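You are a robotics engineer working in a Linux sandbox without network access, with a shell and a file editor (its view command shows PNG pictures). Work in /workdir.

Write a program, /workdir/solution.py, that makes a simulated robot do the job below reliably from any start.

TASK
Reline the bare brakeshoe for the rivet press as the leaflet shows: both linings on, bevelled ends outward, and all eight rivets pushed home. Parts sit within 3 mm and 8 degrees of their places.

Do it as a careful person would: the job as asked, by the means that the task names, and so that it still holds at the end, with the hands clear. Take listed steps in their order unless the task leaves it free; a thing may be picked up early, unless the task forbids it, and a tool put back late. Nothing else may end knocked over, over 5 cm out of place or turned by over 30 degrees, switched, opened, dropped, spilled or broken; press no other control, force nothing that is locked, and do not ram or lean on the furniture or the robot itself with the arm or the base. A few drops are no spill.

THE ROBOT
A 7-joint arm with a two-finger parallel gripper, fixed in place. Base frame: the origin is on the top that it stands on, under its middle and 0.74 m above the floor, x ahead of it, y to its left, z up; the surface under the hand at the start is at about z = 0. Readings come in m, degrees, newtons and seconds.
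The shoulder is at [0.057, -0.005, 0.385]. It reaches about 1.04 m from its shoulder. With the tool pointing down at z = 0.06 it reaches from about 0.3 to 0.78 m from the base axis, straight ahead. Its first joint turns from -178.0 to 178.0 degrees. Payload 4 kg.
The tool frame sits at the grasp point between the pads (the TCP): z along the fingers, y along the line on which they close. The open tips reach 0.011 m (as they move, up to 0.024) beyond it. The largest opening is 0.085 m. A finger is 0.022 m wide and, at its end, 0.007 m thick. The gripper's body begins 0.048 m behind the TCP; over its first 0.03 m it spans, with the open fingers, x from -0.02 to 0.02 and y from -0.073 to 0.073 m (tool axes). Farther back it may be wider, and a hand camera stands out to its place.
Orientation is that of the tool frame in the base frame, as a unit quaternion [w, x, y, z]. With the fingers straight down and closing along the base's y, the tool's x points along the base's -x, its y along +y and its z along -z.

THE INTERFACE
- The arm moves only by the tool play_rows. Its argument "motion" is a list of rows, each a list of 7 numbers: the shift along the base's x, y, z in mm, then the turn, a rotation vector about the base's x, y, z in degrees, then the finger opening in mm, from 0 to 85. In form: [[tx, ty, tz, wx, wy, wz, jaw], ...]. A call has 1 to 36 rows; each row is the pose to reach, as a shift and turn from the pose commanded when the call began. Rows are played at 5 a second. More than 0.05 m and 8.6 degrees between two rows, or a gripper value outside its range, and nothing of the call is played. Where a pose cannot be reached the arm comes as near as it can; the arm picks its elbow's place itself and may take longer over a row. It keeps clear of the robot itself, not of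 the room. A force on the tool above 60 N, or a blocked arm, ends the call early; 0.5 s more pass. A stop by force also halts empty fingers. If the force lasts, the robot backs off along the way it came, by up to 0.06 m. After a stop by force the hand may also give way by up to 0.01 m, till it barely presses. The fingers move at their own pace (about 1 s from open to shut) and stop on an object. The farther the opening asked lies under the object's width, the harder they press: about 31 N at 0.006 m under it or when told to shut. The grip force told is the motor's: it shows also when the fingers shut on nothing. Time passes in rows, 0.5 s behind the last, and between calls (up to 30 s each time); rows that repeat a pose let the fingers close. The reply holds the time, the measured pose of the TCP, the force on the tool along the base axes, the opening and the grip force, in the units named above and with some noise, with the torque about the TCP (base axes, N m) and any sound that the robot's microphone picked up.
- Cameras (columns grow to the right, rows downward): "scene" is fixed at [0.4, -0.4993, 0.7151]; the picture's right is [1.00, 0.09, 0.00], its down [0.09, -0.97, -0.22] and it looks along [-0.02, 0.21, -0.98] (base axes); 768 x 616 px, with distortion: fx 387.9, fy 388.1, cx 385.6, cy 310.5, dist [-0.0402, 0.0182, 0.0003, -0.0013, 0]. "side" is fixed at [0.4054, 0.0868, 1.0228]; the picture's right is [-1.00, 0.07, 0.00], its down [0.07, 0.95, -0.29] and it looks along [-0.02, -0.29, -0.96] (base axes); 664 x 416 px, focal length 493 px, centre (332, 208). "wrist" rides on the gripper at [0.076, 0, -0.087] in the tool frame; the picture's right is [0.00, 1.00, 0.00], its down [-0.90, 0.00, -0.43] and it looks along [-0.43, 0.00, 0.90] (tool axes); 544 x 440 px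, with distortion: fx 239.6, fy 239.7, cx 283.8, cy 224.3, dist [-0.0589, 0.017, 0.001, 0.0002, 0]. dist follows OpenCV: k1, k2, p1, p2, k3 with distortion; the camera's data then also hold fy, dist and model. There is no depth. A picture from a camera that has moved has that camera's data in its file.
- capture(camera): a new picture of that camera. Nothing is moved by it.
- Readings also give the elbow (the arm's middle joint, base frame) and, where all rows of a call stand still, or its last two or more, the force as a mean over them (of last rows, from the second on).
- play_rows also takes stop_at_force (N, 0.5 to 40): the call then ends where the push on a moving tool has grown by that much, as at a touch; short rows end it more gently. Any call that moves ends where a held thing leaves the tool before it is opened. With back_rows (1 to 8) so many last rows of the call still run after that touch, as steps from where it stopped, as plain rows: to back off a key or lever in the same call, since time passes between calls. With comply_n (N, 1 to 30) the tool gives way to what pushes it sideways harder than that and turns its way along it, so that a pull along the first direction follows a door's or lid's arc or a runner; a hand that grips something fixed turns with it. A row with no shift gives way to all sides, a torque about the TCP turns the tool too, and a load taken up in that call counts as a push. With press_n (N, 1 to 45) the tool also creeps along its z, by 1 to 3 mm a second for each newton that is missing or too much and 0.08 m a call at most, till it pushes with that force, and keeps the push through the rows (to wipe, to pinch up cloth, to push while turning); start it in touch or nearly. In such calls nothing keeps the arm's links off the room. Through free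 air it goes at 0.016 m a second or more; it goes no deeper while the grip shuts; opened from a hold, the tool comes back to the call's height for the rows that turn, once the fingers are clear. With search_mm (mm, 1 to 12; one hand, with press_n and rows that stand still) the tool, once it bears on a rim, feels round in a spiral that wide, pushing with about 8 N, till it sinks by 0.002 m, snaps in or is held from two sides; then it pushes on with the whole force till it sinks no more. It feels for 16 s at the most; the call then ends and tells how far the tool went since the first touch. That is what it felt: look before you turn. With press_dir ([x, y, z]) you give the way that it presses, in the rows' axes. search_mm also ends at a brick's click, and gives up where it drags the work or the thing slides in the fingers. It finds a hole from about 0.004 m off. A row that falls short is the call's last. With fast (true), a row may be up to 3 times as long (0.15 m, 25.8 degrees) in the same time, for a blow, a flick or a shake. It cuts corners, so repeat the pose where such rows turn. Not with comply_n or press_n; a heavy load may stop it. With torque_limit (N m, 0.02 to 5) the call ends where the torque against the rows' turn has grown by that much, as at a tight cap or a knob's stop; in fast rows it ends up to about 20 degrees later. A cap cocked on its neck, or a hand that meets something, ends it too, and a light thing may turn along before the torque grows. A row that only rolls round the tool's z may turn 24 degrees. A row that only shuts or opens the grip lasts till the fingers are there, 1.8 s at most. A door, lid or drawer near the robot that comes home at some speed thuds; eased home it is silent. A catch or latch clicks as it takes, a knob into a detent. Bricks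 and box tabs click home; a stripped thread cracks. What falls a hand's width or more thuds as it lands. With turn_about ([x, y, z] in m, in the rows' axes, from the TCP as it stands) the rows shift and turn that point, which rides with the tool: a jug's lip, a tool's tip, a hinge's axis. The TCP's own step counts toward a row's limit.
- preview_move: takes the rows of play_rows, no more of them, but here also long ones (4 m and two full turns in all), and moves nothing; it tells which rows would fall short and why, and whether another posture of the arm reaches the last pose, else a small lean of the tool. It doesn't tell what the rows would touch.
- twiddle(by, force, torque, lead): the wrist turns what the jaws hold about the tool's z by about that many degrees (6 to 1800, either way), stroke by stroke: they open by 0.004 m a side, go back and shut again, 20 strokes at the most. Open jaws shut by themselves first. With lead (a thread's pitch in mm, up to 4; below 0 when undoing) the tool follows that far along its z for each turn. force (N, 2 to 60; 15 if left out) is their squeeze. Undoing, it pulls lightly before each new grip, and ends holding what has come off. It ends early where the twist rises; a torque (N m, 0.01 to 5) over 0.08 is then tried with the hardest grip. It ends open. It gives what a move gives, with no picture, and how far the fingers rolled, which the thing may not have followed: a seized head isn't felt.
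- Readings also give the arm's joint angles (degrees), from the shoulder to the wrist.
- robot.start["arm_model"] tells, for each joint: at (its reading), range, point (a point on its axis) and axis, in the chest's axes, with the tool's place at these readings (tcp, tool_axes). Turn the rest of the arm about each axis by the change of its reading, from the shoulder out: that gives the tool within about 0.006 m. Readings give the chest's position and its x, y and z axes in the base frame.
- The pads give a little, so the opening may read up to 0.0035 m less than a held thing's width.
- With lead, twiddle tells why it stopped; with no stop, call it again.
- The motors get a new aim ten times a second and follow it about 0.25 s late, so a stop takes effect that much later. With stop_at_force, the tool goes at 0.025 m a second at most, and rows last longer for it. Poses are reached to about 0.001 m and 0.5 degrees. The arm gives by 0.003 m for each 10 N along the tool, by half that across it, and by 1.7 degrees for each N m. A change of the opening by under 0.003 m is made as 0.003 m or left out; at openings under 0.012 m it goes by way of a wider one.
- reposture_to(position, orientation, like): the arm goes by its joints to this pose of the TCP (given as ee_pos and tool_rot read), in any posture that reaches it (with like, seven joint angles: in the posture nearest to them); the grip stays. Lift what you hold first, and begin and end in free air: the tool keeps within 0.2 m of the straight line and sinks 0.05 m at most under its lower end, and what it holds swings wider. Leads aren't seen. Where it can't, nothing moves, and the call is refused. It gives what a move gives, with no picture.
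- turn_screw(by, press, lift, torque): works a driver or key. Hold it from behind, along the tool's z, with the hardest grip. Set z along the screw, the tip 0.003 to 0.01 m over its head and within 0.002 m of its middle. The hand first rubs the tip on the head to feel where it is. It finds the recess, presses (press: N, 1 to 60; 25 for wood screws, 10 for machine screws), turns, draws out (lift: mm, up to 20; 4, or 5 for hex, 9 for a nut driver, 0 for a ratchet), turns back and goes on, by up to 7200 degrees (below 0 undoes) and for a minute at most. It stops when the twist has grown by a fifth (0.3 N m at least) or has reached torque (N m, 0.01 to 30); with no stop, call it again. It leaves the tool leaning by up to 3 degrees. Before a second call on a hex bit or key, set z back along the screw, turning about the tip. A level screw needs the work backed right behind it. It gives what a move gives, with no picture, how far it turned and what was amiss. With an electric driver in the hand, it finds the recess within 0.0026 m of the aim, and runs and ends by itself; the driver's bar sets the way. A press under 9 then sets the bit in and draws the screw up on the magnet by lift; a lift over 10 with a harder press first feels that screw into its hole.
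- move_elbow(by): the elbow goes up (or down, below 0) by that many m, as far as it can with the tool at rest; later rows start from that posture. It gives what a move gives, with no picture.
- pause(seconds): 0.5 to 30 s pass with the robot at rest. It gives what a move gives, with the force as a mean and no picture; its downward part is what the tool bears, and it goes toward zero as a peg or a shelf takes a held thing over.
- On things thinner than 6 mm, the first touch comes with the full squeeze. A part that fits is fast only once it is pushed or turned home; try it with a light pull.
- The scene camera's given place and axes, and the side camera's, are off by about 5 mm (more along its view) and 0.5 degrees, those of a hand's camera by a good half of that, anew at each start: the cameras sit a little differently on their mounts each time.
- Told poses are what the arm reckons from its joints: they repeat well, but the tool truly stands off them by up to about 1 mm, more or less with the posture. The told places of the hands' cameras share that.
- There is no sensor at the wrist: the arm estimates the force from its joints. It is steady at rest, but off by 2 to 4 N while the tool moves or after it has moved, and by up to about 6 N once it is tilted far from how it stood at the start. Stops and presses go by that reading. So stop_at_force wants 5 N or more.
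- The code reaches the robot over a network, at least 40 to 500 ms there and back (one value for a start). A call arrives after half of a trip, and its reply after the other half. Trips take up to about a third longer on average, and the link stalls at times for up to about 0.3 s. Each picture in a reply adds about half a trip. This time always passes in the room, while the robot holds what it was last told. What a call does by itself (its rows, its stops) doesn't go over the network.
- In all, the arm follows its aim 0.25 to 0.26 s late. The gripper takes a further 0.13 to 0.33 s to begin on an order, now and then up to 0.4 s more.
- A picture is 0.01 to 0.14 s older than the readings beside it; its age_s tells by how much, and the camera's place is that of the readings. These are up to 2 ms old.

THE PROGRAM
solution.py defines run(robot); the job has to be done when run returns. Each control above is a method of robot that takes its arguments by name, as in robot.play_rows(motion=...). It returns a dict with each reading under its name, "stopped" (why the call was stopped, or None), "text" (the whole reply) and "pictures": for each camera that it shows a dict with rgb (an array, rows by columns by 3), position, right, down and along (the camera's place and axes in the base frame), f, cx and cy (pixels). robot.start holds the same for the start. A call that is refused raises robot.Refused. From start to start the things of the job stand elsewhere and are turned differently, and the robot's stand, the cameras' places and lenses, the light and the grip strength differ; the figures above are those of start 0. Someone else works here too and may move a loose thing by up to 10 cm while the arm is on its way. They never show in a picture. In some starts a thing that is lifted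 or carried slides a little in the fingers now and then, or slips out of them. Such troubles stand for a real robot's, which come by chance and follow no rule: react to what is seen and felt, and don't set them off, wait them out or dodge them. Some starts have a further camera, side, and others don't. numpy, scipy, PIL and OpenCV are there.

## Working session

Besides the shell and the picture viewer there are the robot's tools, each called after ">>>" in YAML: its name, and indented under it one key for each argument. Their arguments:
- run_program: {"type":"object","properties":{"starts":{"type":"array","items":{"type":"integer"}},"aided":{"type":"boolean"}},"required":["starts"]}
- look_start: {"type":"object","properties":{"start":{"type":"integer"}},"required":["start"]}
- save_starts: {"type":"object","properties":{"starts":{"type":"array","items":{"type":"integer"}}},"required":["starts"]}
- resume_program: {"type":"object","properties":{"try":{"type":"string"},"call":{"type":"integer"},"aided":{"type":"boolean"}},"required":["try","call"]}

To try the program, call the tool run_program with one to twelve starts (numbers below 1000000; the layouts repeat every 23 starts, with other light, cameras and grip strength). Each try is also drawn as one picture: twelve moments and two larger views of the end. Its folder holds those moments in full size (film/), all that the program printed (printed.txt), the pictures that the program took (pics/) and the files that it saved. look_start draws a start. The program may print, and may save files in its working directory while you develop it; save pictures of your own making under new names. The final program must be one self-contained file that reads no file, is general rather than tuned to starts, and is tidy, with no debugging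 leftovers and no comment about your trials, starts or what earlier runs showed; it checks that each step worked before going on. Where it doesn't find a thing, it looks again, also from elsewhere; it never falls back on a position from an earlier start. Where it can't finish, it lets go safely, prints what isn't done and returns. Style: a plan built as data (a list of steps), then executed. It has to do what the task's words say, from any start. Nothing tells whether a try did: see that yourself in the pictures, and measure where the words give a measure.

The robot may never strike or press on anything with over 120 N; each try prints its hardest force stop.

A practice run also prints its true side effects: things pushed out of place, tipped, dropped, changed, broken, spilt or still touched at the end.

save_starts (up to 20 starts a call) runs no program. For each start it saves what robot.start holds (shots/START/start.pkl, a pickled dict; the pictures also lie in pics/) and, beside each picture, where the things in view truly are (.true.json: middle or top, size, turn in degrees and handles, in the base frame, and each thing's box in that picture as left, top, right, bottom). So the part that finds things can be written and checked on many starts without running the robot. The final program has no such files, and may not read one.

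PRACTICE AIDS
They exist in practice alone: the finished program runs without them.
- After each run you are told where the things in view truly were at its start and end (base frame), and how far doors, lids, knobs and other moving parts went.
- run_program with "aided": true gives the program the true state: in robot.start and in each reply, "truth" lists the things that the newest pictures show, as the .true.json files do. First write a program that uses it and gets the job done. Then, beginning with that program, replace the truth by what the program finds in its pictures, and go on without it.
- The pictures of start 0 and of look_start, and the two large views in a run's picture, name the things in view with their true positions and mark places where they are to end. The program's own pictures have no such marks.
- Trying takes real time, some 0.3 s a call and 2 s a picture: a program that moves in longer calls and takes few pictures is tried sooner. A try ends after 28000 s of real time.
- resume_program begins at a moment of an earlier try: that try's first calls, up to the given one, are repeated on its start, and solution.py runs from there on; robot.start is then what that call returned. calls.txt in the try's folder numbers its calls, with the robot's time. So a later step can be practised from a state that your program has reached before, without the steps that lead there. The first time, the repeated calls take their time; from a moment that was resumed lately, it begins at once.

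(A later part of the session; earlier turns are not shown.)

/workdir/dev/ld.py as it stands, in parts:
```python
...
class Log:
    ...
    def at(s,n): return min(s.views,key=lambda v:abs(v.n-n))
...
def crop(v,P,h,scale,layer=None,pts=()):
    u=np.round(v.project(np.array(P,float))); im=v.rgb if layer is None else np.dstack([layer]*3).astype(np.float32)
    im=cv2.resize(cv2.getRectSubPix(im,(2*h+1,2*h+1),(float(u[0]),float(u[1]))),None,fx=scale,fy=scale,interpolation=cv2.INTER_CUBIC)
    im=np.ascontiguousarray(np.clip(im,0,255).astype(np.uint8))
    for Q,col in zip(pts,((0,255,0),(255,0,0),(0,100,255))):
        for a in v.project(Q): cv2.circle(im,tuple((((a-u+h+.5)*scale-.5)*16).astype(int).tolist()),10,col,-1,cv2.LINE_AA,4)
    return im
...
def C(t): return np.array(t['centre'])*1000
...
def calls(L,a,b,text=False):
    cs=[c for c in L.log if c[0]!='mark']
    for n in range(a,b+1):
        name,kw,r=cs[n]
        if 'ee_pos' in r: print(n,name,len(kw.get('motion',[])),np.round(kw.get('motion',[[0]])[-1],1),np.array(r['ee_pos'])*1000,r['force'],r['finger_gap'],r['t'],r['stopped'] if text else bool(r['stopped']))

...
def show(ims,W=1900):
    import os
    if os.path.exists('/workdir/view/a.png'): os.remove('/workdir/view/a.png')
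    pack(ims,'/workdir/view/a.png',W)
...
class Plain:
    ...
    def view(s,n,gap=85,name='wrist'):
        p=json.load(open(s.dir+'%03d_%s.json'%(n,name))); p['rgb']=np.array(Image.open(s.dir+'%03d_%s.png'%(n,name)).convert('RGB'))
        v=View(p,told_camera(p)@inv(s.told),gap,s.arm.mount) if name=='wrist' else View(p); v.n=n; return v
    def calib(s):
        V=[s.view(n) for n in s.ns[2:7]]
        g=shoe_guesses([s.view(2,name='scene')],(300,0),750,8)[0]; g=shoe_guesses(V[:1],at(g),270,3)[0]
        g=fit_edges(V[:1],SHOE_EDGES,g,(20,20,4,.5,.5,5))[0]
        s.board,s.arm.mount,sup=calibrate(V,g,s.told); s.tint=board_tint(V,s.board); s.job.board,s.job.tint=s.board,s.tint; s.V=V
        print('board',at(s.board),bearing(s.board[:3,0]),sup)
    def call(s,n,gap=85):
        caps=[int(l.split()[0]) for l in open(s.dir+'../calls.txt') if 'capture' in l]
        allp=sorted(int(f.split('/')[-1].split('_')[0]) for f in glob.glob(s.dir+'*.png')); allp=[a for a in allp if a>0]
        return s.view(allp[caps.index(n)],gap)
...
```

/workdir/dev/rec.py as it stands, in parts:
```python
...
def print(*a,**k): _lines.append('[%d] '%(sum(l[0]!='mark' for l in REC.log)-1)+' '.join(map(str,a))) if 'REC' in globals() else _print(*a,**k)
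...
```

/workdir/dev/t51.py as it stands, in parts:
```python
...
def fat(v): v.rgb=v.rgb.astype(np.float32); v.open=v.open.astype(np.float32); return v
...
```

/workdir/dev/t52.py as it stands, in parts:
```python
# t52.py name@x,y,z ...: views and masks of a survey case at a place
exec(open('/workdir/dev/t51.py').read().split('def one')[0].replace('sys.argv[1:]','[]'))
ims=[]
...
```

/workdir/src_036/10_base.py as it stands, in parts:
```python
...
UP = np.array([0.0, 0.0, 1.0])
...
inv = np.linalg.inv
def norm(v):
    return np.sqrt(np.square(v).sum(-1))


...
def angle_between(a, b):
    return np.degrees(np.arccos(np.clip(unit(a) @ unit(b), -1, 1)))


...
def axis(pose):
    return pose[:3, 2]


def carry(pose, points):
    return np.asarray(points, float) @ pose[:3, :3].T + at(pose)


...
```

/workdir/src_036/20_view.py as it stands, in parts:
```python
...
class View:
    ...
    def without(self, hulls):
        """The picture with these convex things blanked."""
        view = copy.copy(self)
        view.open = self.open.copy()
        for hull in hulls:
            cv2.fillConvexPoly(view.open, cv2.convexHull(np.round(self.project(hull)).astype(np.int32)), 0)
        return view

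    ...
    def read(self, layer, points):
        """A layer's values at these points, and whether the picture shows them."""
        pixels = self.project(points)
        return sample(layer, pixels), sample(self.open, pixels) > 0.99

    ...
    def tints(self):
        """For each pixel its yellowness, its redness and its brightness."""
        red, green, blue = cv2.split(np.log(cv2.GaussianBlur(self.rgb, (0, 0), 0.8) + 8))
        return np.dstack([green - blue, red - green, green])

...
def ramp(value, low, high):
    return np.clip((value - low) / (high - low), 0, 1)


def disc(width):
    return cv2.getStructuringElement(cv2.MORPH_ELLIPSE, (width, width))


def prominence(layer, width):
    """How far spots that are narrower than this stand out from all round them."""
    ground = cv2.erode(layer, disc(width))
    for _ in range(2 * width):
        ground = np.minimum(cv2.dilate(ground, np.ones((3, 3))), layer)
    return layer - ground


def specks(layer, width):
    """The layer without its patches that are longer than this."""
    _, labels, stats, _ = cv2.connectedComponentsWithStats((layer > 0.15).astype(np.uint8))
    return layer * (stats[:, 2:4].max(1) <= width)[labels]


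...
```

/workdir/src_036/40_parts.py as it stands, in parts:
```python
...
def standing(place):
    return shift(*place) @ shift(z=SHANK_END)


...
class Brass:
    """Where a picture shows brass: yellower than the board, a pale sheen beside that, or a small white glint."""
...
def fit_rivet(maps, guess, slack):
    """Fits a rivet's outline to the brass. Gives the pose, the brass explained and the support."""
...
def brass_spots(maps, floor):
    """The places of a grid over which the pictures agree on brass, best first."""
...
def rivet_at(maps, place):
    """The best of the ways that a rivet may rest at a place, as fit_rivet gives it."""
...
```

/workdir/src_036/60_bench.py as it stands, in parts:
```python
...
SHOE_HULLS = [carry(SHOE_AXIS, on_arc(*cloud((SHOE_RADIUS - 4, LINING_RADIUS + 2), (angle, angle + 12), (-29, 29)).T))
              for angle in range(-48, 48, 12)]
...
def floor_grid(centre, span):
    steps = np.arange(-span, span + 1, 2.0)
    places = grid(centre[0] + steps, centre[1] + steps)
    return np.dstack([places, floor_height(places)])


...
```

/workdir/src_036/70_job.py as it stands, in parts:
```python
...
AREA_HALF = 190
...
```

View /workdir/runs/038_start130/film.png

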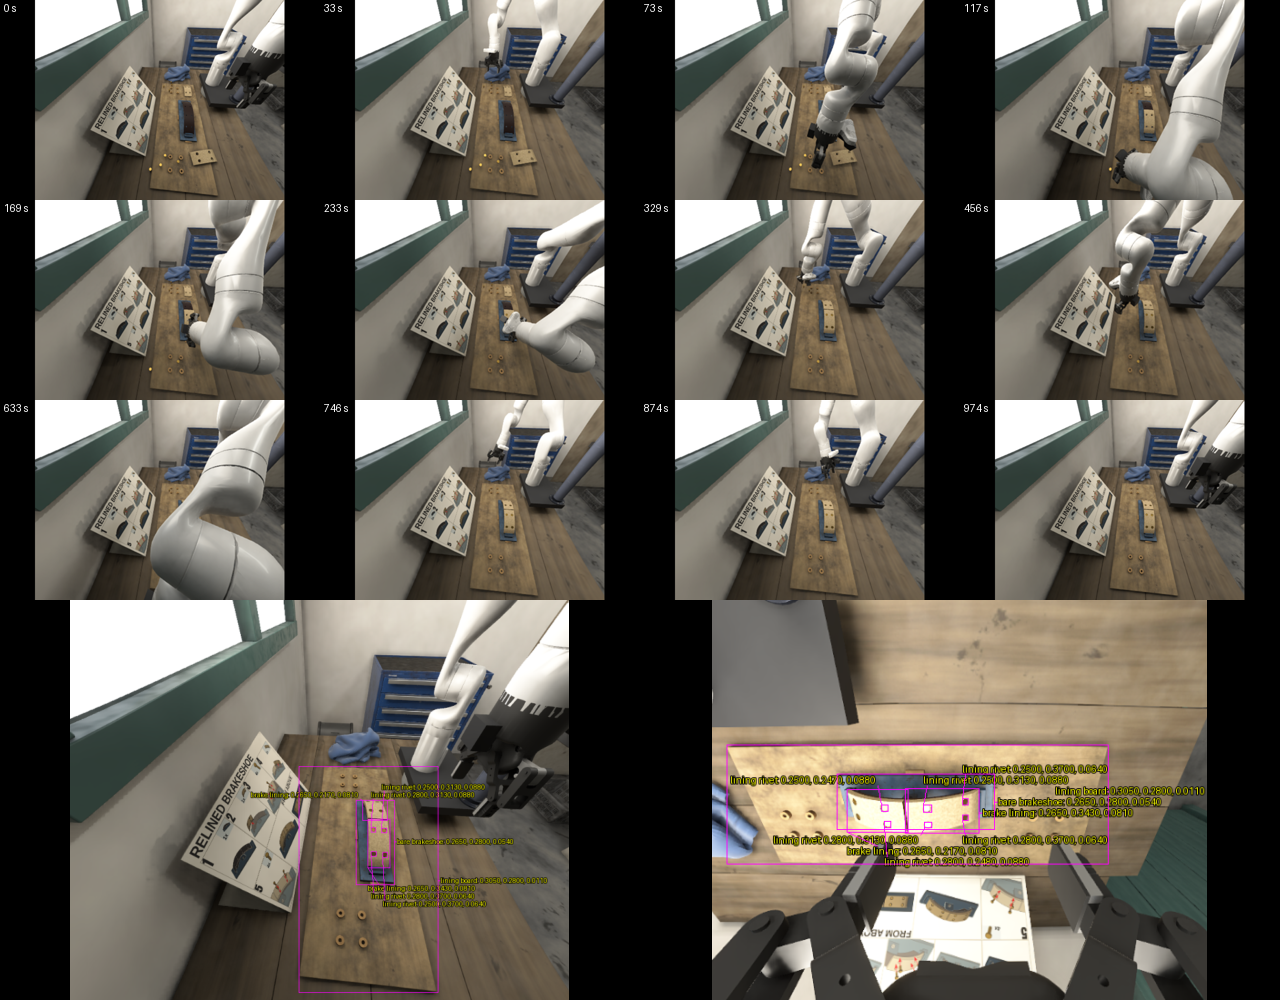

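```bash
cd /workdir && cat > dev/t62.py <<'E'
exec(open('/workdir/dev/ld.py').read())
P=Plain(int(sys.argv[1]),int(sys.argv[2])); P.calib()
caps=[l.split() for l in open(P.dir+'../calls.txt') if 'capture' in l]
for c in caps:
    if int(sys.argv[3])<=float(c[1])<=int(sys.argv[4]):
        v=P.call(int(c[0])); t=inv(P.board)@v.tool; cam=inv(P.board)@v.camera
        hit=at(cam)+axis(cam)*(20-at(cam)[2])/axis(cam)[2]
        print(c[0],c[1],v.n,at(t).round(0),hit[:2].round(0),end=' | ')
E
OMP_NUM_THREADS=1 python dev/t62.py 38 130 340 980
```

```text
board [264.63 278.46   0.13] -89.99928362811008 0.9233152594887684
219 341.6 254 [127. -14. 124.] [ 96. -71.] | 229 357.8 265 [126. -13. 119.] [ 91. -63.] | 232 361.3 268 [306.  22. 162.] [318. -10.] | 236 365.7 273 [340. 164. 147.] [329. 141.] | 239 368.2 276 [270. 143. 156.] [341. 142.] | 242 371.5 279 [291. 119. 157.] [320. 167.] | 245 379.1 282 [470.  -6. 166.] [484. -35.] | 248 381.4 285 [503. 133. 152.] [496. 116.] | 251 384.0 288 [446. 127. 154.] [515. 128.] | 254 386.8 292 [490.  92. 152.] [513. 141.] | 257 393.1 295 [ 255. -114.  106.] [ 295. -171.] | 260 395.7 298 [321. -40. 139.] [315. -71.] | 264 400.2 302 [242. -53. 141.] [310. -61.] | 267 403.1 305 [ 199. -100.  143.] [309. -12.] | 272 419.4 311 [ 469. -206.  152.] [ 455. -231.] | 275 422.1 314 [ 514. -107.  165.] [ 526. -149.] | 278 426.5 317 [420. -52. 131.] [470. -82.] | 283 440.4 323 [ 474. -137.  139.] [ 470. -101.] | 288 453.4 328 [  2.  -8. 166.] [-14. -35.] | 291 455.7 332 [-31. 133. 153.] [-26. 117.] | 294 458.6 335 [ 22. 140. 156.] [-50. 143.] | 297 461.0 338 [-36.  87. 164.] [-96. 152.] | 300 469.9 341 [  -9. -246.  165.] [ -24. -275.] | 303 472.5 344 [ -16. -126.  155.] [ -15. -141.] | 306 476.2 347 [ 32. -97. 141.] [  -1. -100.] | 310 487.1 352 [  -5.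 -133.  157.] [-31. -83.] | 314 497.2 356 [-215.   85.  146.] [-222.   64.] | 317 499.9 359 [-240.  182.  145.] [-250.  158.] | 320 505.4 362 [-255.  112.  148.] [-324.  118.] | 324 512.8 367 [-233.  124.  146.] [-266.  166.] | 328 520.0 371 [-257.   61.   81.] [-247.   62.] | 332 527.7 375 [-239.  -66.  166.] [-258.  -93.] | 335 530.0 378 [-272.   74.  154.] [-270.   60.] | 338 532.5 381 [-222.   62.  147.] [-291.   68.] | 342 540.6 386 [-215.   79.  151.] [-247.  124.] | 346 547.2 390 [-256.   59.   82.] [-253.   70.] | 353 559.3 397 [ 46. -15. 157.] [76. 23.] | 363 576.2 408 [ 48. -14. 153.] [67.  4.] | 366 582.2 411 [-272.  -16.  166.] [-291.  -43.] | 369 584.5 414 [-305.  125.  154.] [-304.  111.] | 372 587.0 417 [-255.  113.  148.] [-324.  119.] | 376 594.5 421 [-233.  123.  145.] [-266.  164.] | 379 601.6 425 [-216. -166.  145.] [-223. -187.] | 383 606.7 429 [-258.  -38.  139.] [-264.  -69.] | 386 609.2 432 [-201.  -58.  116.] [-264.  -69.] | 390 615.7 436 [-265. -120.  155.] [-294.  -73.] | 393 623.1 439 [-394.   57.  142.] [-419.   22.] | 397 627.5 443 [-398.  169.  136.] [-430.  158.] | 400 629.5 446 [-343.  165.  107.] [-391.  164.] | 403 633.0 450 [-428.  130.  151.] [-458.  174.] | 407 642.1 454 [ 17. -16. 166.] [ -2. -44.] | 411 645.9 458 [-15. 124. 154.] [-13. 110.] | 414 649.2 461 [ 21. 140. 156.] [-52. 142.] | 417 651.5 464 [-36.  87. 164.] [-97. 153.] | 420 659.1 467 [-436. -248.  164.] [-456. -275.] | 423 661.7 470 [-437.  -95.  152.] [-444. -112.] | 426 664.7 473 [-402. -147.  140.] [-472. -163.] | 429 667.2 477 [-420. -208.  117.] [-443. -173.] | 433 677.0 481 [ -10. -246.  166.] [ -24. -274.] | 436 679.7 484 [ -16. -125.  154.] [ -14. -140.] | 439 683.5 487 [ 32. -97. 141.] [  -0. -100.] | 443 694.3 491 [  -5. -133.  157.] [-31. -82.] | 447 706.2 496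 [306.  22. 162.] [318. -11.] | 450 708.5 499 [340. 163. 148.] [330. 141.] | 453 711.0 502 [270. 143. 156.] [341. 143.] | 456 714.3 505 [290. 119. 157.] [320. 168.] | 459 720.6 508 [ 256. -113.  106.] [ 295. -170.] | 462 723.3 511 [322. -39. 139.] [316. -70.] | 465 725.8 514 [242. -53. 140.] [310. -61.] | 468 728.6 517 [ 199. -100.  142.] [308. -14.] | 471 738.0 520 [470.  -7. 166.] [485. -37.] | 474 740.2 523 [503. 134. 152.] [496. 117.] | 477 742.7 526 [445. 127. 153.] [516. 128.] | 480 745.6 530 [490.  92. 151.] [513. 142.] | 483 751.3 533 [ 468. -207.  152.] [ 454. -231.] | 486 753.9 536 [ 515. -106.  165.] [ 526. -149.] | 489 758.4 539 [420. -51. 131.] [470. -82.] | 494 772.3 544 [ 474. -137.  140.] [ 470. -101.] | 500 788.3 551 [ 470. -232.  153.] [ 459. -247.] | 504 793.4 555 [ 518. -123.  165.] [ 530. -165.] | 507 796.5 558 [456. -70. 141.] [475. -98.] | 512 809.0 563 [ 478. -154.  140.] [ 474. -118.] | 517 825.1 568 [ 469. -206.  151.] [ 454. -231.] | 521 830.0 573 [ 514. -107.  165.] [ 526. -150.] | 524 834.5 576 [420. -51. 131.] [470. -80.] | 529 848.4 581 [ 474. -138.  139.] [ 469. -101.] | 535 871.5 587 [ 256. -114.  106.] [ 295. -170.] | 538 874.2 591 [322. -39. 140.] [316. -70.] | 541 876.8 594 [242. -53. 140.] [309. -61.] | 544 879.7 597 [ 198. -100.  143.] [308. -12.] | 547 890.4 600 [470.  -7. 166.] [484. -36.] | 550 892.7 603 [503. 133. 153.] [496. 117.] | 553 895.1 606 [445. 128. 154.] [516. 129.] | 556 898.0 609 [490.  93. 151.] [513. 141.] | 559 903.2 612 [306.  23. 162.] [318. -10.] | 562 905.5 615 [340. 163. 148.] [330. 141.] | 565 908.0 618 [270. 143. 156.] [342. 142.] | 568 911.3 621 [291. 119. 158.] [320. 167.] | 572 918.7 625 [243. 113.  82.] [263. 118.] | 579 930.2 633 [126.  17. 124.] [114.  -6.] | 589 947.9 643 [127.  14. 119.] [ 74. -25.]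 | 592 951.5 646 [ 67. -17. 190.] [ 43. -81.] | 596 958.8 650 [ 64.  16. 192.] [41. 81.] | 599 965.0 653 [-32.  -4. 191.] [ -9. -70.] | 602 969.5 656 [-35.   6. 191.] [-10.  71.] | 
```

```bash
cd /workdir && cat > dev/t63.py <<'E'
exec(open('/workdir/dev/ld.py').read())
P=Plain(38,130); P.calib(); print(P.tint)
place=np.array([379,33,12.]); ims=[]
for cs in ((232,236,239,242),(559,562,565,568)):
    V=[P.call(c) for c in cs]
    maps=[Brass(v.without(carry(P.board,h) for h in SHOE_HULLS),P.tint) for v in V]
    spots=brass_spots(maps,carry(P.board,floor_grid((290,110),AREA_HALF)))
    print([s.round(0) for s in spots])
    for s in spots:
        pose,g,sup=rivet_at(maps,s); print('  ',at(pose),round(angle_between(axis(pose),UP)),round(g),round(sup,2))
    ims+=[crop(v,place+10*UP,28,4) for v in V]+[crop(m.view,place+10*UP,28,4,m.share*255) for m in maps]
show(ims)
E
OMP_NUM_THREADS=1 python dev/t63.py
```

```text
board [264.63 278.46   0.13] -89.99928362811008 0.9233152594887684
[ 0.21 -0.02  5.32]
[array([379.,  32.,  12.])]
   [378.12  32.16  34.26] 0 205 0.2
[array([379.,  32.,  12.]), array([313., -12.,  12.]), array([361., -16.,  12.])]
   [378.4   32.37  35.12] 0 467 0.53
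   [310.83 -11.73  11.4 ] 178 -263 -0.57
   [362.65 -14.21  13.92] 179 -260 -0.65
```

View /workdir/view/a.png

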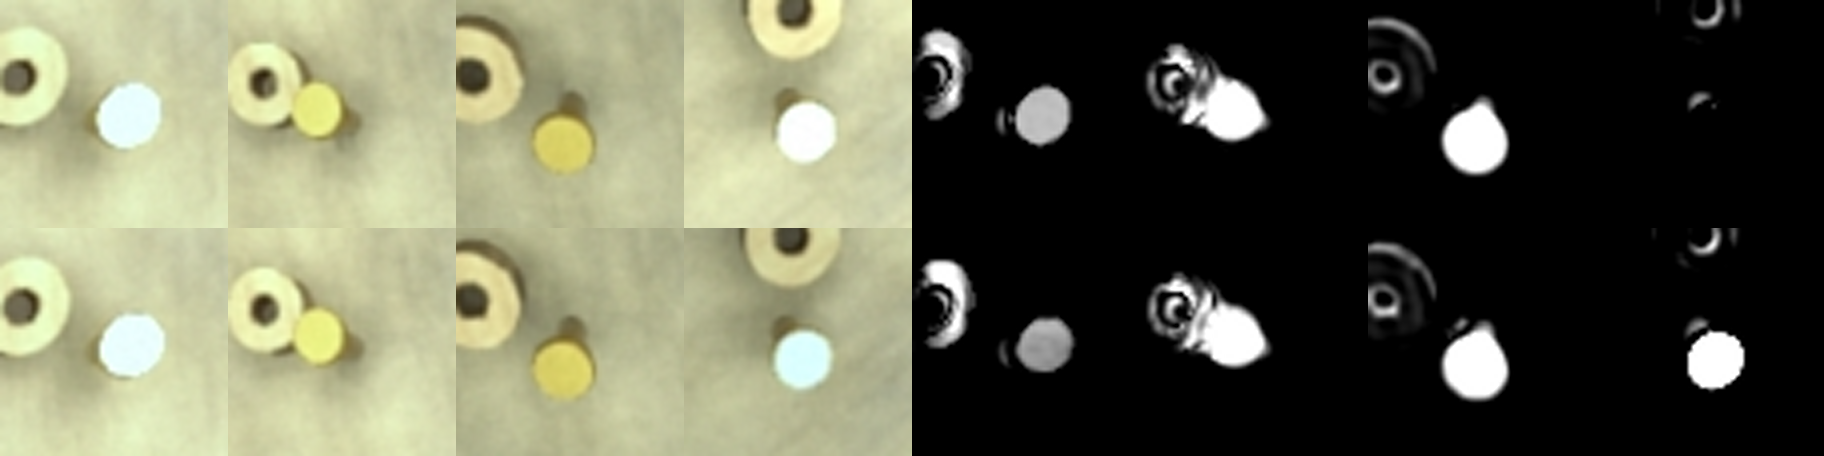

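```bash
cd /workdir && cat > dev/t63.py <<'E'
exec(open('/workdir/dev/ld.py').read())
P=Plain(38,130); P.calib(); print(P.tint)
caps=[int(l.split()[0]) for l in open(P.dir+'../calls.txt') if 'capture' in l]; print(caps[:18])
place=np.array([326,536,12.]); ims=[]
for cs in (caps[12:16],(314,317,320,324),(332,335,338,342),(328,346)):
    V=[P.call(c,85 if len(cs)>2 else 23) for c in cs]
    maps=[Brass(v.without(carry(P.board,h) for h in SHOE_HULLS),P.tint) for v in V]
    pose,g,sup=rivet_at(maps,place); print('  ',at(pose),round(angle_between(axis(pose),UP)),round(g),round(sup,2))
    ims+=[crop(v,place+10*UP,28,4) for v in V]+[crop(m.view,place+10*UP,28,4,m.share*255) for m in maps]
for m in maps: print(fit_rivet([m],standing(place),(4,4,.05,0,0,0))[1:])
show(ims)
E
OMP_NUM_THREADS=1 python dev/t63.py; cat dev/t51.py; ls /tmp/sv | wc -l; du -sh /tmp/sv
```

```text
board [264.63 278.46   0.13] -89.99928362811008 0.9233152594887684
[ 0.21 -0.02  5.32]
[2, 3, 4, 7, 10, 13, 17, 21, 24, 28, 31, 34, 37, 40, 43, 47, 51, 58]
   [324.95 534.65  33.23] 0 189 0.23
   [325.39 534.09  34.06] 0 507 0.65
   [325.35 534.18  34.28] 1 661 0.95
   [325.87 534.53  33.34] 0 234 0.23
(np.float64(90.09404588792681), np.float64(0.07158587618967058))
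(np.float64(143.88739937692026), np.float64(0.3788530284907733))
# survey regression: t51.py [variant.py]
exec(open('/workdir/dev/ld.py').read())
for f in sys.argv[1:]: exec(open(f).read() if f.endswith('.py') else f)
from multiprocessing import Pool
def fat(v): v.rgb=v.rgb.astype(np.float32); v.open=v.open.astype(np.float32); return v
mid=lambda f:carry(f,(0,0,-10))
def one(f):
    k=pickle.load(open(f,'rb')); B=k['board']; t0=time.process_time()
    maps=[Brass(fat(v).without(carry(B,h) for h in SHOE_HULLS),k['tint']) for v in k['V']]
    F=find_rivets(maps,B,brass_spots(maps,carry(B,floor_grid(k['centre'],AREA_HALF)))); dt=time.process_time()-t0; rows=[]; false=[]
    for t in k['all']:
        q=carry(inv(B),C(t))
        if q[2]>50 or abs(q[:2]-k['centre']).max()>160 or any(0<norm(C(t)-C(o))<14 for o in k['all']): continue
        g=min(F,key=lambda f:norm(mid(f)-C(t)),default=None); ok=g is not None and norm(mid(g)-C(t))<12
        rows.append((k['name'],q,t['tilt'],ok,norm(mid(g)-C(t)) if ok else 99,angle_between(axis(g),UP)-t['tilt'] if ok else 0,rivet_score([b.patch(g) for b in maps],g)[1] if ok else 0))
    for g in F:
        if all(norm(mid(g)-C(t))>12 for t in k['all']): false.append((k['name'],carry(inv(B),mid(g)).round(),round(rivet_score([b.patch(g) for b in maps],g)[1],2)))
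    return rows,false,dt
if __name__=='__main__':
    with Pool(2) as P: res=P.map(one,sorted(glob.glob('/tmp/sv/*.pkl')),1)
    rows=[x for r in res for x in r[0]]
    for nm,sel in (('standing',lambda t:t<20),('other',lambda t:t>=20)):
        S=[r for r in rows if sel(r[2])]; ok=[r for r in S if r[3]]
        print(nm,len(S),'missed',len(S)-len(ok),'err',np.percentile([r[4] for r in ok],(50,90,99)),'tilt',np.percentile([abs(r[5]) for r in ok],(50,90,99)),'sup',np.percentile([r[6] for r in ok],(1,10,50)))
    print('missed',*[(r[0],r[1].round().astype(int).tolist(),r[2]) for r in rows if not r[3]][:14])
    print('off',*[(r[0],r[1].round().astype(int).tolist(),r[2],round(float(r[4]),1),round(r[5])) for r in rows if r[3] and (r[4]>4 or abs(r[5])>9)][:14])
    print('false',*[x for r in res for x in r[1]][:10],'time %.1f'%np.mean([r[2] for r in res]))
232
851M	/tmp/sv
```

View /workdir/view/a.png

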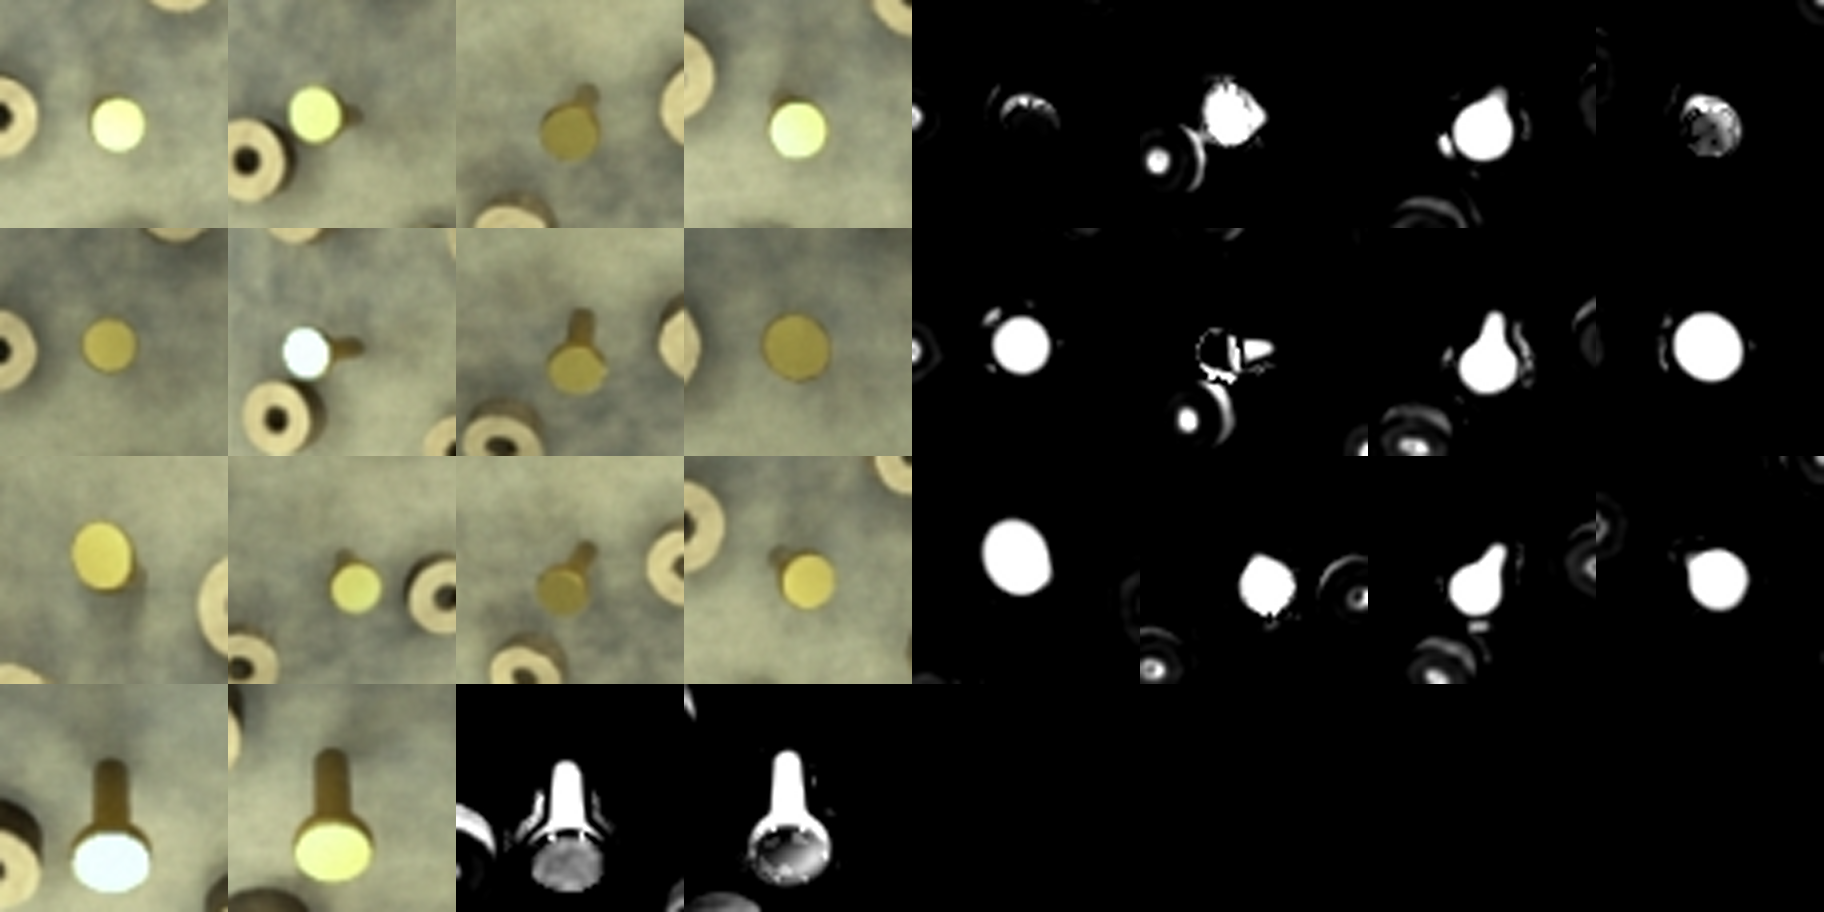

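>>> save_starts:
  starts: [112,113,114,115,116,117,118,119,122,123,124,125,126,128,129,131,132,134,135]

```text
shots/112: start.pkl, pics/000_scene.true.json, pics/000_wrist.true.json, pics/000_side.true.json
shots/113: start.pkl, pics/000_scene.true.json, pics/000_wrist.true.json, pics/000_side.true.json
shots/114: start.pkl, pics/000_scene.true.json, pics/000_wrist.true.json, pics/000_side.true.json
shots/115: start.pkl, pics/000_scene.true.json, pics/000_wrist.true.json, pics/000_side.true.json
shots/116: start.pkl, pics/000_scene.true.json, pics/000_wrist.true.json, pics/000_side.true.json
shots/117: start.pkl, pics/000_scene.true.json, pics/000_wrist.true.json, pics/000_side.true.json
shots/118: start.pkl, pics/000_scene.true.json, pics/000_wrist.true.json, pics/000_side.true.json
shots/119: start.pkl, pics/000_scene.true.json, pics/000_wrist.true.json, pics/000_side.true.json
shots/122: start.pkl, pics/000_scene.true.json, pics/000_wrist.true.json, pics/000_side.true.json
shots/123: start.pkl, pics/000_scene.true.json, pics/000_wrist.true.json, pics/000_side.true.json
shots/124: start.pkl, pics/000_scene.true.json, pics/000_wrist.true.json, pics/000_side.true.json
shots/125: start.pkl, pics/000_scene.true.json, pics/000_wrist.true.json, pics/000_side.true.json
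shots/126: start.pkl, pics/000_scene.true.json, pics/000_wrist.true.json, pics/000_side.true.json
shots/128: start.pkl, pics/000_scene.true.json, pics/000_wrist.true.json, pics/000_side.true.json
shots/129: start.pkl, pics/000_scene.true.json, pics/000_wrist.true.json, pics/000_side.true.json
shots/131: start.pkl, pics/000_scene.true.json, pics/000_wrist.true.json, pics/000_side.true.json
shots/132: start.pkl, pics/000_scene.true.json, pics/000_wrist.true.json, pics/000_side.true.json
shots/134: start.pkl, pics/000_scene.true.json, pics/000_wrist.true.json, pics/000_side.true.json
shots/135: start.pkl, pics/000_scene.true.json, pics/000_wrist.true.json, pics/000_side.true.json
```

```bash
cd /workdir && ls dev; grep -l "/tmp/sv" dev/*.py; ls /tmp/sv | sed 's/_.*//' | sort | uniq -c; ls -d /tmp/*/ ; python -c "
import json;d=json.load(open('shots/130/pics/000_scene.true.json'));print(d['things'][1])"
```

```text
ba.py
build.sh
drops.py
dump.py
e1.py
e2.py
e3.py
e4.py
e5.py
flip.py
j.py
ld.py
ldrops.py
m1.py
m2.py
m3.py
m4.py
mont.py
n.sh
rec.py
s.py
sub.py
t1.py
t10.py
t11.py
t12.py
t13.py
t14.py
t2.py
t20.py
t21.py
t22.py
t23.py
t24.py
t25.py
t26.py
t27.py
t28.py
t29.py
t3.py
t30.py
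t31.py
t32.py
t33.py
t34.py
t35.py
t36.py
t37.py
t38.py
t39.py
t4.py
t40.py
t41.py
t42.py
t43.py
t44.py
t45.py
t46.py
t47.py
t48.py
t49.py
t5.py
t50.py
t51.py
t52.py
t53.py
t54.py
t55.py
t56.py
t57.py
t58.py
t59.py
t6.py
t60.py
t61.py
t62.py
t63.py
t7.py
t8.py
t9.py
tidy1.py
tidy2.py
trace.py
v1.py
vis.py
xlib.py
dev/t50.py
dev/t51.py
dev/t52.py
     52 024
     59 025
    121 033
/tmp/bash_jobs.1000/
/tmp/bash_tool_011dd34a-c034-459e-88f6-9a91f906cdaa/
/tmp/cal/
/tmp/src_012/
/tmp/src_proto/
/tmp/sv/
{'name': 'lining rivet', 'centre': [0.388, 0.515, 0.024], 'size': [0.012, 0.012, 0.023], 'yaw': -157.0, 'tilt': 0, 'foot_top_z': [0.012, 0.035], 'box': [396, 474, 404, 484]}
```

```bash
cd /workdir && cat dev/t50.py dev/trace.py dev/sub.py; grep -l "refit" dev/t*.py; cat > dev/t64.py <<'E'
# first two surveys of unaided runs -> /tmp/sv
exec(open('/workdir/dev/ld.py').read())
import io,contextlib
for d in sorted(glob.glob('/workdir/runs/%s_start*'%sys.argv[1])):
    run,s=int(d.split('/')[-1][:3]),int(d.split('start')[-1])
    P=Plain(run,s)
    with contextlib.redirect_stdout(io.StringIO()): P.calib()
    T=[]
    for f in glob.glob('/workdir/shots/%d/pics/*.true.json'%s):
        for t in json.load(open(f))['things']:
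            if 'rivet' in t['name'] and not any(norm(C(t)-C(o))<1 for o in T): T.append(t)
    for k,(a,centre) in enumerate(((7,(295,60)),(11,(-295,60)))):
        V=[P.view(n) for n in P.ns[a:a+4]]
        V=[v for v in V if at(inv(P.board)@v.tool)[0]*centre[0]>0 and at(v.tool)[2]>95]
        for v in V: v.rgb=v.rgb.astype(np.uint8); v.open=v.open.astype(np.uint8)
        pickle.dump(dict(name='%d/%d'%(s,a),board=P.board,tint=P.tint,V=V,centre=np.array(centre),all=T),open('/tmp/sv/%03d_%d_%d.pkl'%(run,s,a),'wb'))
    print(s,len(T),P.tint,end=' | ')
E
OMP_NUM_THREADS=1 python dev/t64.py '03[78]'
```

```text
# builds the set of all surveys and close refits of some aided runs
exec(open('/workdir/dev/ld.py').read())
import re,os
os.makedirs('/tmp/sv',exist_ok=True); close=[]; cnt=0
def slim(v):
    v=copy.copy(v); v.rgb=v.rgb.astype(np.uint8); v.open=v.open.astype(np.uint8); return v
for run in map(int,sys.argv[1:]):
  for d in sorted(glob.glob('runs/%03d_*'%run)):
    L=R(run,int(d.split('start')[1])); N=[l for l in open(d+'/notes.txt').read().split('\n') if l[:1]=='[']
    num=lambda l:int(re.match(r'\[(\d+)\]',l).group(1))
    for l in N:
        if '>survey' not in l: continue
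        n=num(l); c=np.array(re.search(r'survey \[(.*?)\]',l).group(1).split(),float)
        V=[v for v in L.views if n-22<v.n<=n and v.gap and v.gap>80][-4:]
        if len(V)<4: continue
        T=list({tuple(np.round(C(t)/2)):t for v in V for t in v.truth if 'rivet' in t['name']}.values())
        pickle.dump(dict(name='%s/%d'%(L.name.replace('start',''),n),centre=c,V=[slim(v) for v in V],all=T,board=L.board,tint=L.tint),open('/tmp/sv/%s_%d.pkl'%(L.name,n),'wb')); cnt+=1
    for n,m in L.marks:
        if m['tag']=='riv' and m['who']=='refit':
            v=L.at(n); T=[t for t in v.truth if 'rivet' in t['name']]
            t=min(T,key=lambda t:norm(C(t)-carry(m['guess'],(0,0,-10))),default=None)
            close.append(dict(name='%s/%d'%(L.name.replace('start',''),n),v=slim(v),guess=m['guess'],t=t,tint=L.tint,board=L.board))
pickle.dump(close,open('/tmp/close.pkl','wb')); print(cnt,len(close))
# ---- development tracing
def _d(a,b):
    m=inv(a)@b; return '%s %s'%(at(m),turn_of(m))
import sys as _sys, functools as _ft
def _wrap(name,show,callers=None):
    owner,attr=(globals()[name.split('.')[0]],name.split('.')[1]) if '.' in name else (None,name)
    f=getattr(owner,attr) if owner else globals()[attr]
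    @_ft.wraps(f)
    def g(*a,**k):
        who=_sys._getframe(1).f_code.co_name; r=f(*a,**k); globals()['_who']=who
        if callers is None or who not in callers: print(who+'>'+attr,show(r,*a,**k))
        return r
    setattr(owner,attr,g) if owner else globals().__setitem__(attr,g)
def _mk(kind,r,g): REC.mark(kind,pose=r[0],guess=g,who=_who,rest=r[1:]); return ''
_wrap('fit_edges',lambda r,v,m,g,*a:_mk('lin' if m is LINING_EDGES else 'shoe',r,g)+'%s sup %.2f'%(_d(g,r[0]),r[1]),('find_linings','fit_lining','refit_held','<listcomp>','<genexpr>'))
_wrap('fit_rivet',lambda r,m,g,*a:_mk('riv',r,g)+'%s gain %.0f sup %.2f'%(_d(g,r[0]),r[1],r[2]),('rivet_at','refit_held','<listcomp>','<genexpr>'))
def _held(kind):
    def f(r,s,v,t,g):
        globals()['_who']='refit_held'; return _mk(kind,r,g)+'%s %s'%(_d(g,r[0]),r[1])+(' sup %.2f'%edge_support([v],posed(r[0],LINING_EDGES)) if kind=='lin' else '')
    return f
_wrap('Rivet.refit_held',_held('riv')); _wrap('Lining.refit_held',_held('lin'))
_wrap('fit_lining',lambda r,v,g,*a:_mk('lin',r,g)+'%s sup %.2f'%(_d(g,r[0]),r[1]),('rough_poses','<genexpr>','<listcomp>','fit_either_way','refit_held'))
_wrap('find_linings',lambda r,v,h=():[_mk('lin',(p,1),h[0])+_d(h[0],p) for p in r if near(p,h[0],45)],('survey',))
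_wrap('calibrate',lambda r,v,b,m:(REC.mark('cal',board=r[0],mount=r[1]),at(r[0]),_d(m,r[1]),'%.2f'%r[2])[1:])
_wrap('board_tint',lambda r,*a:REC.mark('tint',tint=r))
_wrap('misfit',lambda r,*a:'%.2f %.2f'%r,('confirm_lining',))
_wrap('brass_in_bore',lambda r,m,b:(REC.mark('bore',pose=b,share=r,views=len(m)),r and round(r,2))[1])
def _lam(g): return np.degrees(np.arctan2(-g.pose[0,2],-g.pose[2,2]))
_wrap('Job.choose',lambda m,s,*a:'%s at %s tilt %.0f cost %.1f lam %.0f w%d stop %s j %s'%(m.part.name,s.on_board(m.part.pose),angle_between(axis(m.part.pose),UP),m.cost,_lam(m.grip),m.grip.width,m.stop and (s.on_board(m.stop.pose),getattr(m.stop,'tilt','')),np.round(plain_posture(m.tool))))
_wrap('Job.survey',lambda r,s,c:'%s: '%np.round(c)+' '.join('%s%s%d'%(p.name[0],s.on_board(p.pose).round().astype(int),angle_between(axis(p.pose),UP)) for p in s.loose))
_wrap('Arm.touch',lambda r,s,g,*a:'%s left %.1f'%(bool(s.stopped),r))
_wrap('Arm.grip',lambda r,s,o:'%.0f gap %.1f'%(o,s.gap),('let_go','push_rivet'))
_wrap('Arm.unwind',lambda r,s,g:np.round(s.joints))
_re=Arm.raise_elbow
def _r(s):
    j=np.round(s.joints); _re(s)
    if abs(j[2])>40: print('travel>raise_elbow',j,np.round(s.joints))
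Arm.raise_elbow=_r
_perform=Step.perform
def _p(s,job): print('== STEP',s,'t=%.0f'%[l[2]['t'] for l in REC.log if 't' in l[2]][-1]); REC.mark('step',text=str(s)); _perform(s,job)
Step.perform=_p
def sub(f,a,b):
    import glob; f=glob.glob('/workdir/src/%s*'%f)[0]
    s=open(f).read(); assert s.count(a)==1,(f,a,s.count(a)); open(f,'w').write(s.replace(a,b))
dev/t13.py
dev/t23.py
dev/t24.py
dev/t25.py
dev/t28.py
dev/t37.py
dev/t39.py
dev/t50.py
dev/tidy1.py
dev/trace.py
112 8 [0.25 0.12 4.59] | 113 8 [0.22 0.14 4.84] | 114 8 [0.22 0.14 4.77] | 115 8 [0.25 0.16 4.66] | 116 8 [0.23 0.12 5.27] | 117 8 [0.29 0.15 4.82] | 118 8 [0.21 0.12 5.21] | 119 8 [0.17 0.12 5.24] | 120 8 [0.22 0.15 4.85] | 121 8 [0.27 0.19 4.7 ] | 122 8 [0.24 0.13 4.58] | 123 8 [0.24 0.15 4.98] | 124 8 [0.27 0.18 4.59] | 125 8 [0.23 0.13 4.9 ] | 126 8 [0.27 0.14 5.01] | 127 8 [0.21 0.13 4.86] | 128 8 [0.19 0.11 4.78] | 129 8 [0.25 0.16 4.97] | 130 8 [ 0.21 -0.02  5.32] | 131 8 [0.35 0.22 4.94] | 132 8 [0.15 0.06 4.91] | 133 8 [0.2  0.15 4.87] | 134 8 [0.29 0.23 4.69] | 135 8 [0.2  0.07 4.77] | 
```

```bash
cd /workdir && grep -l close.pkl dev/*.py; cat dev/t53.py dev/t54.py | head -60; (time OMP_NUM_THREADS=1 timeout 570 python dev/t51.py) 2>&1 | cut -c1-900
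```

```text
dev/t50.py
exec(open('/workdir/dev/ld.py').read())
L=R(33,100); V=[v for v in L.views if v.gap and v.gap>80]
def ortho(v,z,s=4):
    P=grid(np.arange(-175,175,1/s),np.arange(65,-65,-1/s),(z,))[:,:,0].swapaxes(0,1)
    im=v.read(v.rgb,carry(L.board,P))[0]; im[::10*s,::3]=255; im[::3,20::10*s]=255; return im
cam=lambda v:at(inv(L.board)@v.camera)
sel=[min(V,key=lambda v:norm(cam(v)-p)) for p in ((0,130,230),(0,-170,230),(-200,-20,230))]
print([cam(v) for v in sel])
show([ortho(v,18) for v in sel],1500)
exec(open('/workdir/dev/ld.py').read())
K=pickle.load(open('/tmp/strays033.pkl','rb'))
for k in K:
    B=k['board']; V=k['W']; mouths=[carry(B@m,MOUTH_HULL) for m in MOUTHS]
    if not V: continue
    S=brass_spots([Brass(v.without(mouths),k['tint']) for v in V],carry(B,SHOE_BACK)); F=find_rivets([Brass(v,k['tint']) for v in V],B,S)
    if C(k['new'])[2]>60 or len(F)>1: 
      for f in F:
        r=Rivet(f); P=Space(B,[],[],0).picks(r); m=cheapest(P)
        print(k['name'],len(S),carry(f,(0,0,-10))-C(k['new']),k['new']['tilt'],round(r.tilt),len(P),m and 'w%d cost %.1f'%(m.grip.width,m.cost))
standing 502 missed 7 err [0.92 1.57 2.55] tilt [0.58 1.02 1.56] sup [0.69 0.81 0.94]
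other 187 missed 3 err [1.15 1.76 3.21] tilt [ 1.86  4.87 10.29] sup [0.52 0.79 0.96]
missed ('025_73/229', [369, 92, 12], 0) ('033_5021/317', [359, -3, 24], 0) ('033_5059/480', [85, 40, 36], 0) ('033_5087/1187', [74, 20, 29], 81) ('033_5087/1223', [74, 20, 29], 81) ('033_5087/1248', [275, -200, 5], 81) ('130/11', [-258, 61, 24], 0) ('130/7', [245, 114, 24], 0) ('130/7', [319, 93, 24], 0) ('130/7', [291, 161, 24], 0)
off ('024_58/45', [-371, 91, 5], 81, 1.3, 10) ('033_100/348', [148, 8, 28], 76, 3.2, 10) ('033_5021/279', [-156, 32, 22], 42, 2.8, 10) ('033_5053/167', [-170, 13, 19], 64, 3.5, 11) ('033_5059/417', [85, 40, 36], 0, 6.1, 32) ('033_5059/449', [85, 40, 36], 0, 6.4, 34)
false ('033_5021/292', array([-143.,   28.,   30.]), np.float64(0.83)) time 2.1

real	5m12.969s
user	9m54.523s
sys	0m1.934s
```

```bash
cd /workdir && cat > dev/v2.py <<'E'
def _init(self, view, board_tint, glints=True):
    yellow, red, bright = cv2.split(view.tints() - board_tint)
    matt = ramp(yellow, 0.1, 0.3)
    pale = ramp(-red, -0.03, 0) * ramp(yellow, -0.3, -0.15) * cv2.dilate(matt, disc(9))
    sheen = pale * ramp(cv2.morphologyEx(bright, cv2.MORPH_TOPHAT, disc(11)), 0.04, 0.12)
    white = ramp(bright, 0, 0.1) * ramp(-red, 0.02, 0.06) * ramp(yellow, -0.45, -0.35)
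    burnt_out, prominent = ramp(view.rgb[..., 1], 240, 250), ramp(prominence(bright, 31), 0.06, 0.16)
    glint = specks(white * prominent, 45) + specks(burnt_out * prominent, 45)
    self.view = view
    self.share = np.minimum(matt + (sheen + glint) * glints, 1)
Brass.__init__=_init
E
python - <<'E'
s=open('/workdir/dev/t51.py').read()
s=s.replace("for f in sys.argv[1:]:","GLOB='*'; GAIN=None\nfor f in sys.argv[1:]:").replace("'/tmp/sv/*.pkl'","'/tmp/sv/%s.pkl'%GLOB")
s=s.replace("    maps=[Brass(fat(v)","""    if GAIN is not None:
        y,r,g=k['tint']; was=np.exp([g+r,g,g-y])-8; y,r,g=GAIN; gain=(np.exp([g+r,g,g-y])-8)/was; k['tint']=np.array(GAIN,np.float32)
        for v in k['V']: v.rgb=np.where(v.rgb>252,255,np.minimum(v.rgb*gain,255))
    maps=[Brass(fat(v)""")
open('/workdir/dev/t51.py','w').write(s)
E
(time OMP_NUM_THREADS=1 timeout 570 python dev/t51.py dev/v2.py) 2>&1 | cut -c1-900
```

```text
standing 502 missed 3 err [0.92 1.58 2.64] tilt [0.58 1.03 1.57] sup [0.7  0.81 0.94]
other 187 missed 3 err [1.15 1.76 3.2 ] tilt [ 1.86  4.87 10.29] sup [0.52 0.79 0.96]
missed ('025_73/229', [369, 92, 12], 0) ('033_5059/480', [85, 40, 36], 0) ('033_5087/1187', [74, 20, 29], 81) ('033_5087/1223', [74, 20, 29], 81) ('033_5087/1248', [275, -200, 5], 81) ('130/7', [245, 114, 24], 0)
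off ('024_58/45', [-371, 91, 5], 81, 1.3, 10) ('033_100/348', [148, 8, 28], 76, 3.2, 10) ('033_5021/279', [-156, 32, 22], 42, 2.8, 10) ('033_5021/317', [359, -3, 24], 0, 6.5, 24) ('033_5053/167', [-170, 13, 19], 64, 3.5, 11) ('033_5059/417', [85, 40, 36], 0, 6.1, 32) ('033_5059/449', [85, 40, 36], 0, 6.4, 34)
false ('033_5021/292', array([-143.,   28.,   30.]), np.float64(0.83)) time 2.2

real	5m25.143s
user	10m17.987s
sys	0m1.473s
```

```bash
cd /workdir && for g in "0.21,-0.02,5.32" "0.3,0.22,5.3" "0.1,0.05,5.35"; do for v in "pass" dev/v2.py; do echo "== $g $v"; OMP_NUM_THREADS=1 timeout 570 python dev/t51.py $v "GLOB='03[78]*'" "GAIN=($g)" 2>&1 | cut -c1-420; done; done
```

```text
== 0.21,-0.02,5.32 pass
standing 183 missed 56 err [1.17 1.81 2.53] tilt [0.52 1.1  1.52] sup [0.43 0.51 0.89]
other 9 missed 0 err [1.11 2.39 2.4 ] tilt [3.79 5.59 6.23] sup [0.48 0.66 0.8 ]
missed ('113/11', [-320, 48, 24], 0) ('113/7', [226, 119, 24], 0) ('113/7', [318, 77, 24], 0) ('114/7', [266, 100, 24], 0) ('114/7', [282, 131, 24], 0) ('114/7', [340, 42, 24], 0) ('115/7', [298, 125, 24], 0) ('115/7', [350, -8, 24], 0) ('115/7', [287, 60, 24], 0) ('116/7', [281, 179, 24], 0) ('116/7', [237, 157, 24], 0) ('116/7', [249, 33, 24], 0) ('116/7', [291, 142, 24], 0) ('117/7', [256, 144, 24], 0)
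off
false ('114/7', array([420.,  -9.,  17.]), np.float64(0.45)) time 3.0
== 0.21,-0.02,5.32 dev/v2.py
standing 183 missed 3 err [1.27 1.83 2.66] tilt [0.51 1.02 1.43] sup [0.5  0.69 0.93]
other 9 missed 0 err [1.11 1.98 2.33] tilt [3.46 7.3  8.32] sup [0.78 0.85 0.97]
missed ('114/7', [340, 42, 24], 0) ('117/7', [256, 144, 24], 0) ('127/7', [258, 72, 24], 0)
off
false ('114/7', array([420.,  -9.,  17.]), np.float64(0.45)) ('117/11', array([-190.,  214.,    5.]), np.float64(0.47)) ('124/11', array([-278.,   29.,   37.]), np.float64(0.65)) ('133/7', array([155.,   5.,  19.]), np.float64(0.43)) ('134/7', array([277.,  77.,  37.]), np.float64(0.61)) time 3.0
== 0.3,0.22,5.3 pass
standing 183 missed 6 err [1.27 1.8  2.65] tilt [0.52 1.01 1.41] sup [0.54 0.74 0.93]
other 9 missed 0 err [1.11 1.91 2.25] tilt [3.37 7.5  8.6 ] sup [0.82 0.93 1.03]
missed ('117/7', [256, 144, 24], 0) ('120/7', [280, 38, 24], 0) ('124/7', [308, 93, 24], 0) ('127/7', [258, 72, 24], 0) ('131/7', [310, 53, 24], 0) ('133/7', [229, 114, 24], 0)
off
false ('120/11', array([-292.,   -5.,   16.]), np.float64(0.39)) ('128/11', array([-291.,   -4.,   17.]), np.float64(0.39)) ('128/7', array([156.,   2.,  18.]), np.float64(0.5)) ('134/11', array([-155.,    1.,   18.]), np.float64(0.16)) time 3.7
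== 0.3,0.22,5.3 dev/v2.py
standing 183 missed 3 err [1.27 1.8  2.65] tilt [0.53 0.96 1.41] sup [0.54 0.79 0.94]
other 9 missed 0 err [1.11 1.91 2.25] tilt [3.37 7.5  8.6 ] sup [0.82 0.93 1.03]
missed ('124/7', [308, 93, 24], 0) ('127/7', [258, 72, 24], 0) ('133/7', [229, 114, 24], 0)
off
false ('112/11', array([-292.,   -6.,   16.]), np.float64(0.27)) ('113/11', array([-292.,   -6.,   12.]), np.float64(0.46)) ('114/7', array([155.,   1.,  18.]), np.float64(0.53)) ('115/7', array([156.,   3.,  19.]), np.float64(0.46)) ('120/11', array([-292.,   -5.,   16.]), np.float64(0.39)) ('128/11', array([-291.,   -4.,   17.]), np.float64(0.39)) ('128/7', array([156.,   2.,  18.]), np.float64(0.5)) ('133/7', arra
== 0.1,0.05,5.35 pass
standing 183 missed 14 err [1.26 1.84 2.67] tilt [0.49 1.03 1.46] sup [0.43 0.58 0.91]
other 9 missed 0 err [1.11 1.94 2.3 ] tilt [3.91 7.99 8.82] sup [0.81 0.92 1.02]
missed ('114/7', [340, 42, 24], 0) ('115/7', [350, -8, 24], 0) ('115/7', [287, 60, 24], 0) ('117/7', [256, 144, 24], 0) ('118/7', [273, 70, 24], 0) ('118/7', [333, 60, 24], 0) ('119/7', [225, 63, 24], 0) ('123/7', [262, 123, 24], 0) ('124/7', [308, 93, 24], 0) ('124/7', [267, 125, 24], 0) ('127/7', [240, 142, 24], 0) ('127/7', [258, 72, 24], 0) ('130/7', [245, 114, 24], 0) ('130/7', [291, 161, 24], 0)
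off
false time 3.3
== 0.1,0.05,5.35 dev/v2.py
standing 183 missed 7 err [1.27 1.82 2.66] tilt [0.49 0.98 1.45] sup [0.43 0.72 0.94]
other 9 missed 0 err [1.11 1.94 2.3 ] tilt [3.91 7.98 8.82] sup [0.81 0.92 1.02]
missed ('114/7', [340, 42, 24], 0) ('115/7', [287, 60, 24], 0) ('117/7', [256, 144, 24], 0) ('118/7', [273, 70, 24], 0) ('124/7', [267, 125, 24], 0) ('127/7', [258, 72, 24], 0) ('130/7', [291, 161, 24], 0)
off
false ('117/7', array([154.,   3.,  18.]), np.float64(0.45)) ('127/7', array([427.,  -9.,  17.]), np.float64(0.22)) ('133/7', array([155.,   6.,  17.]), np.float64(0.46)) time 3.6
```

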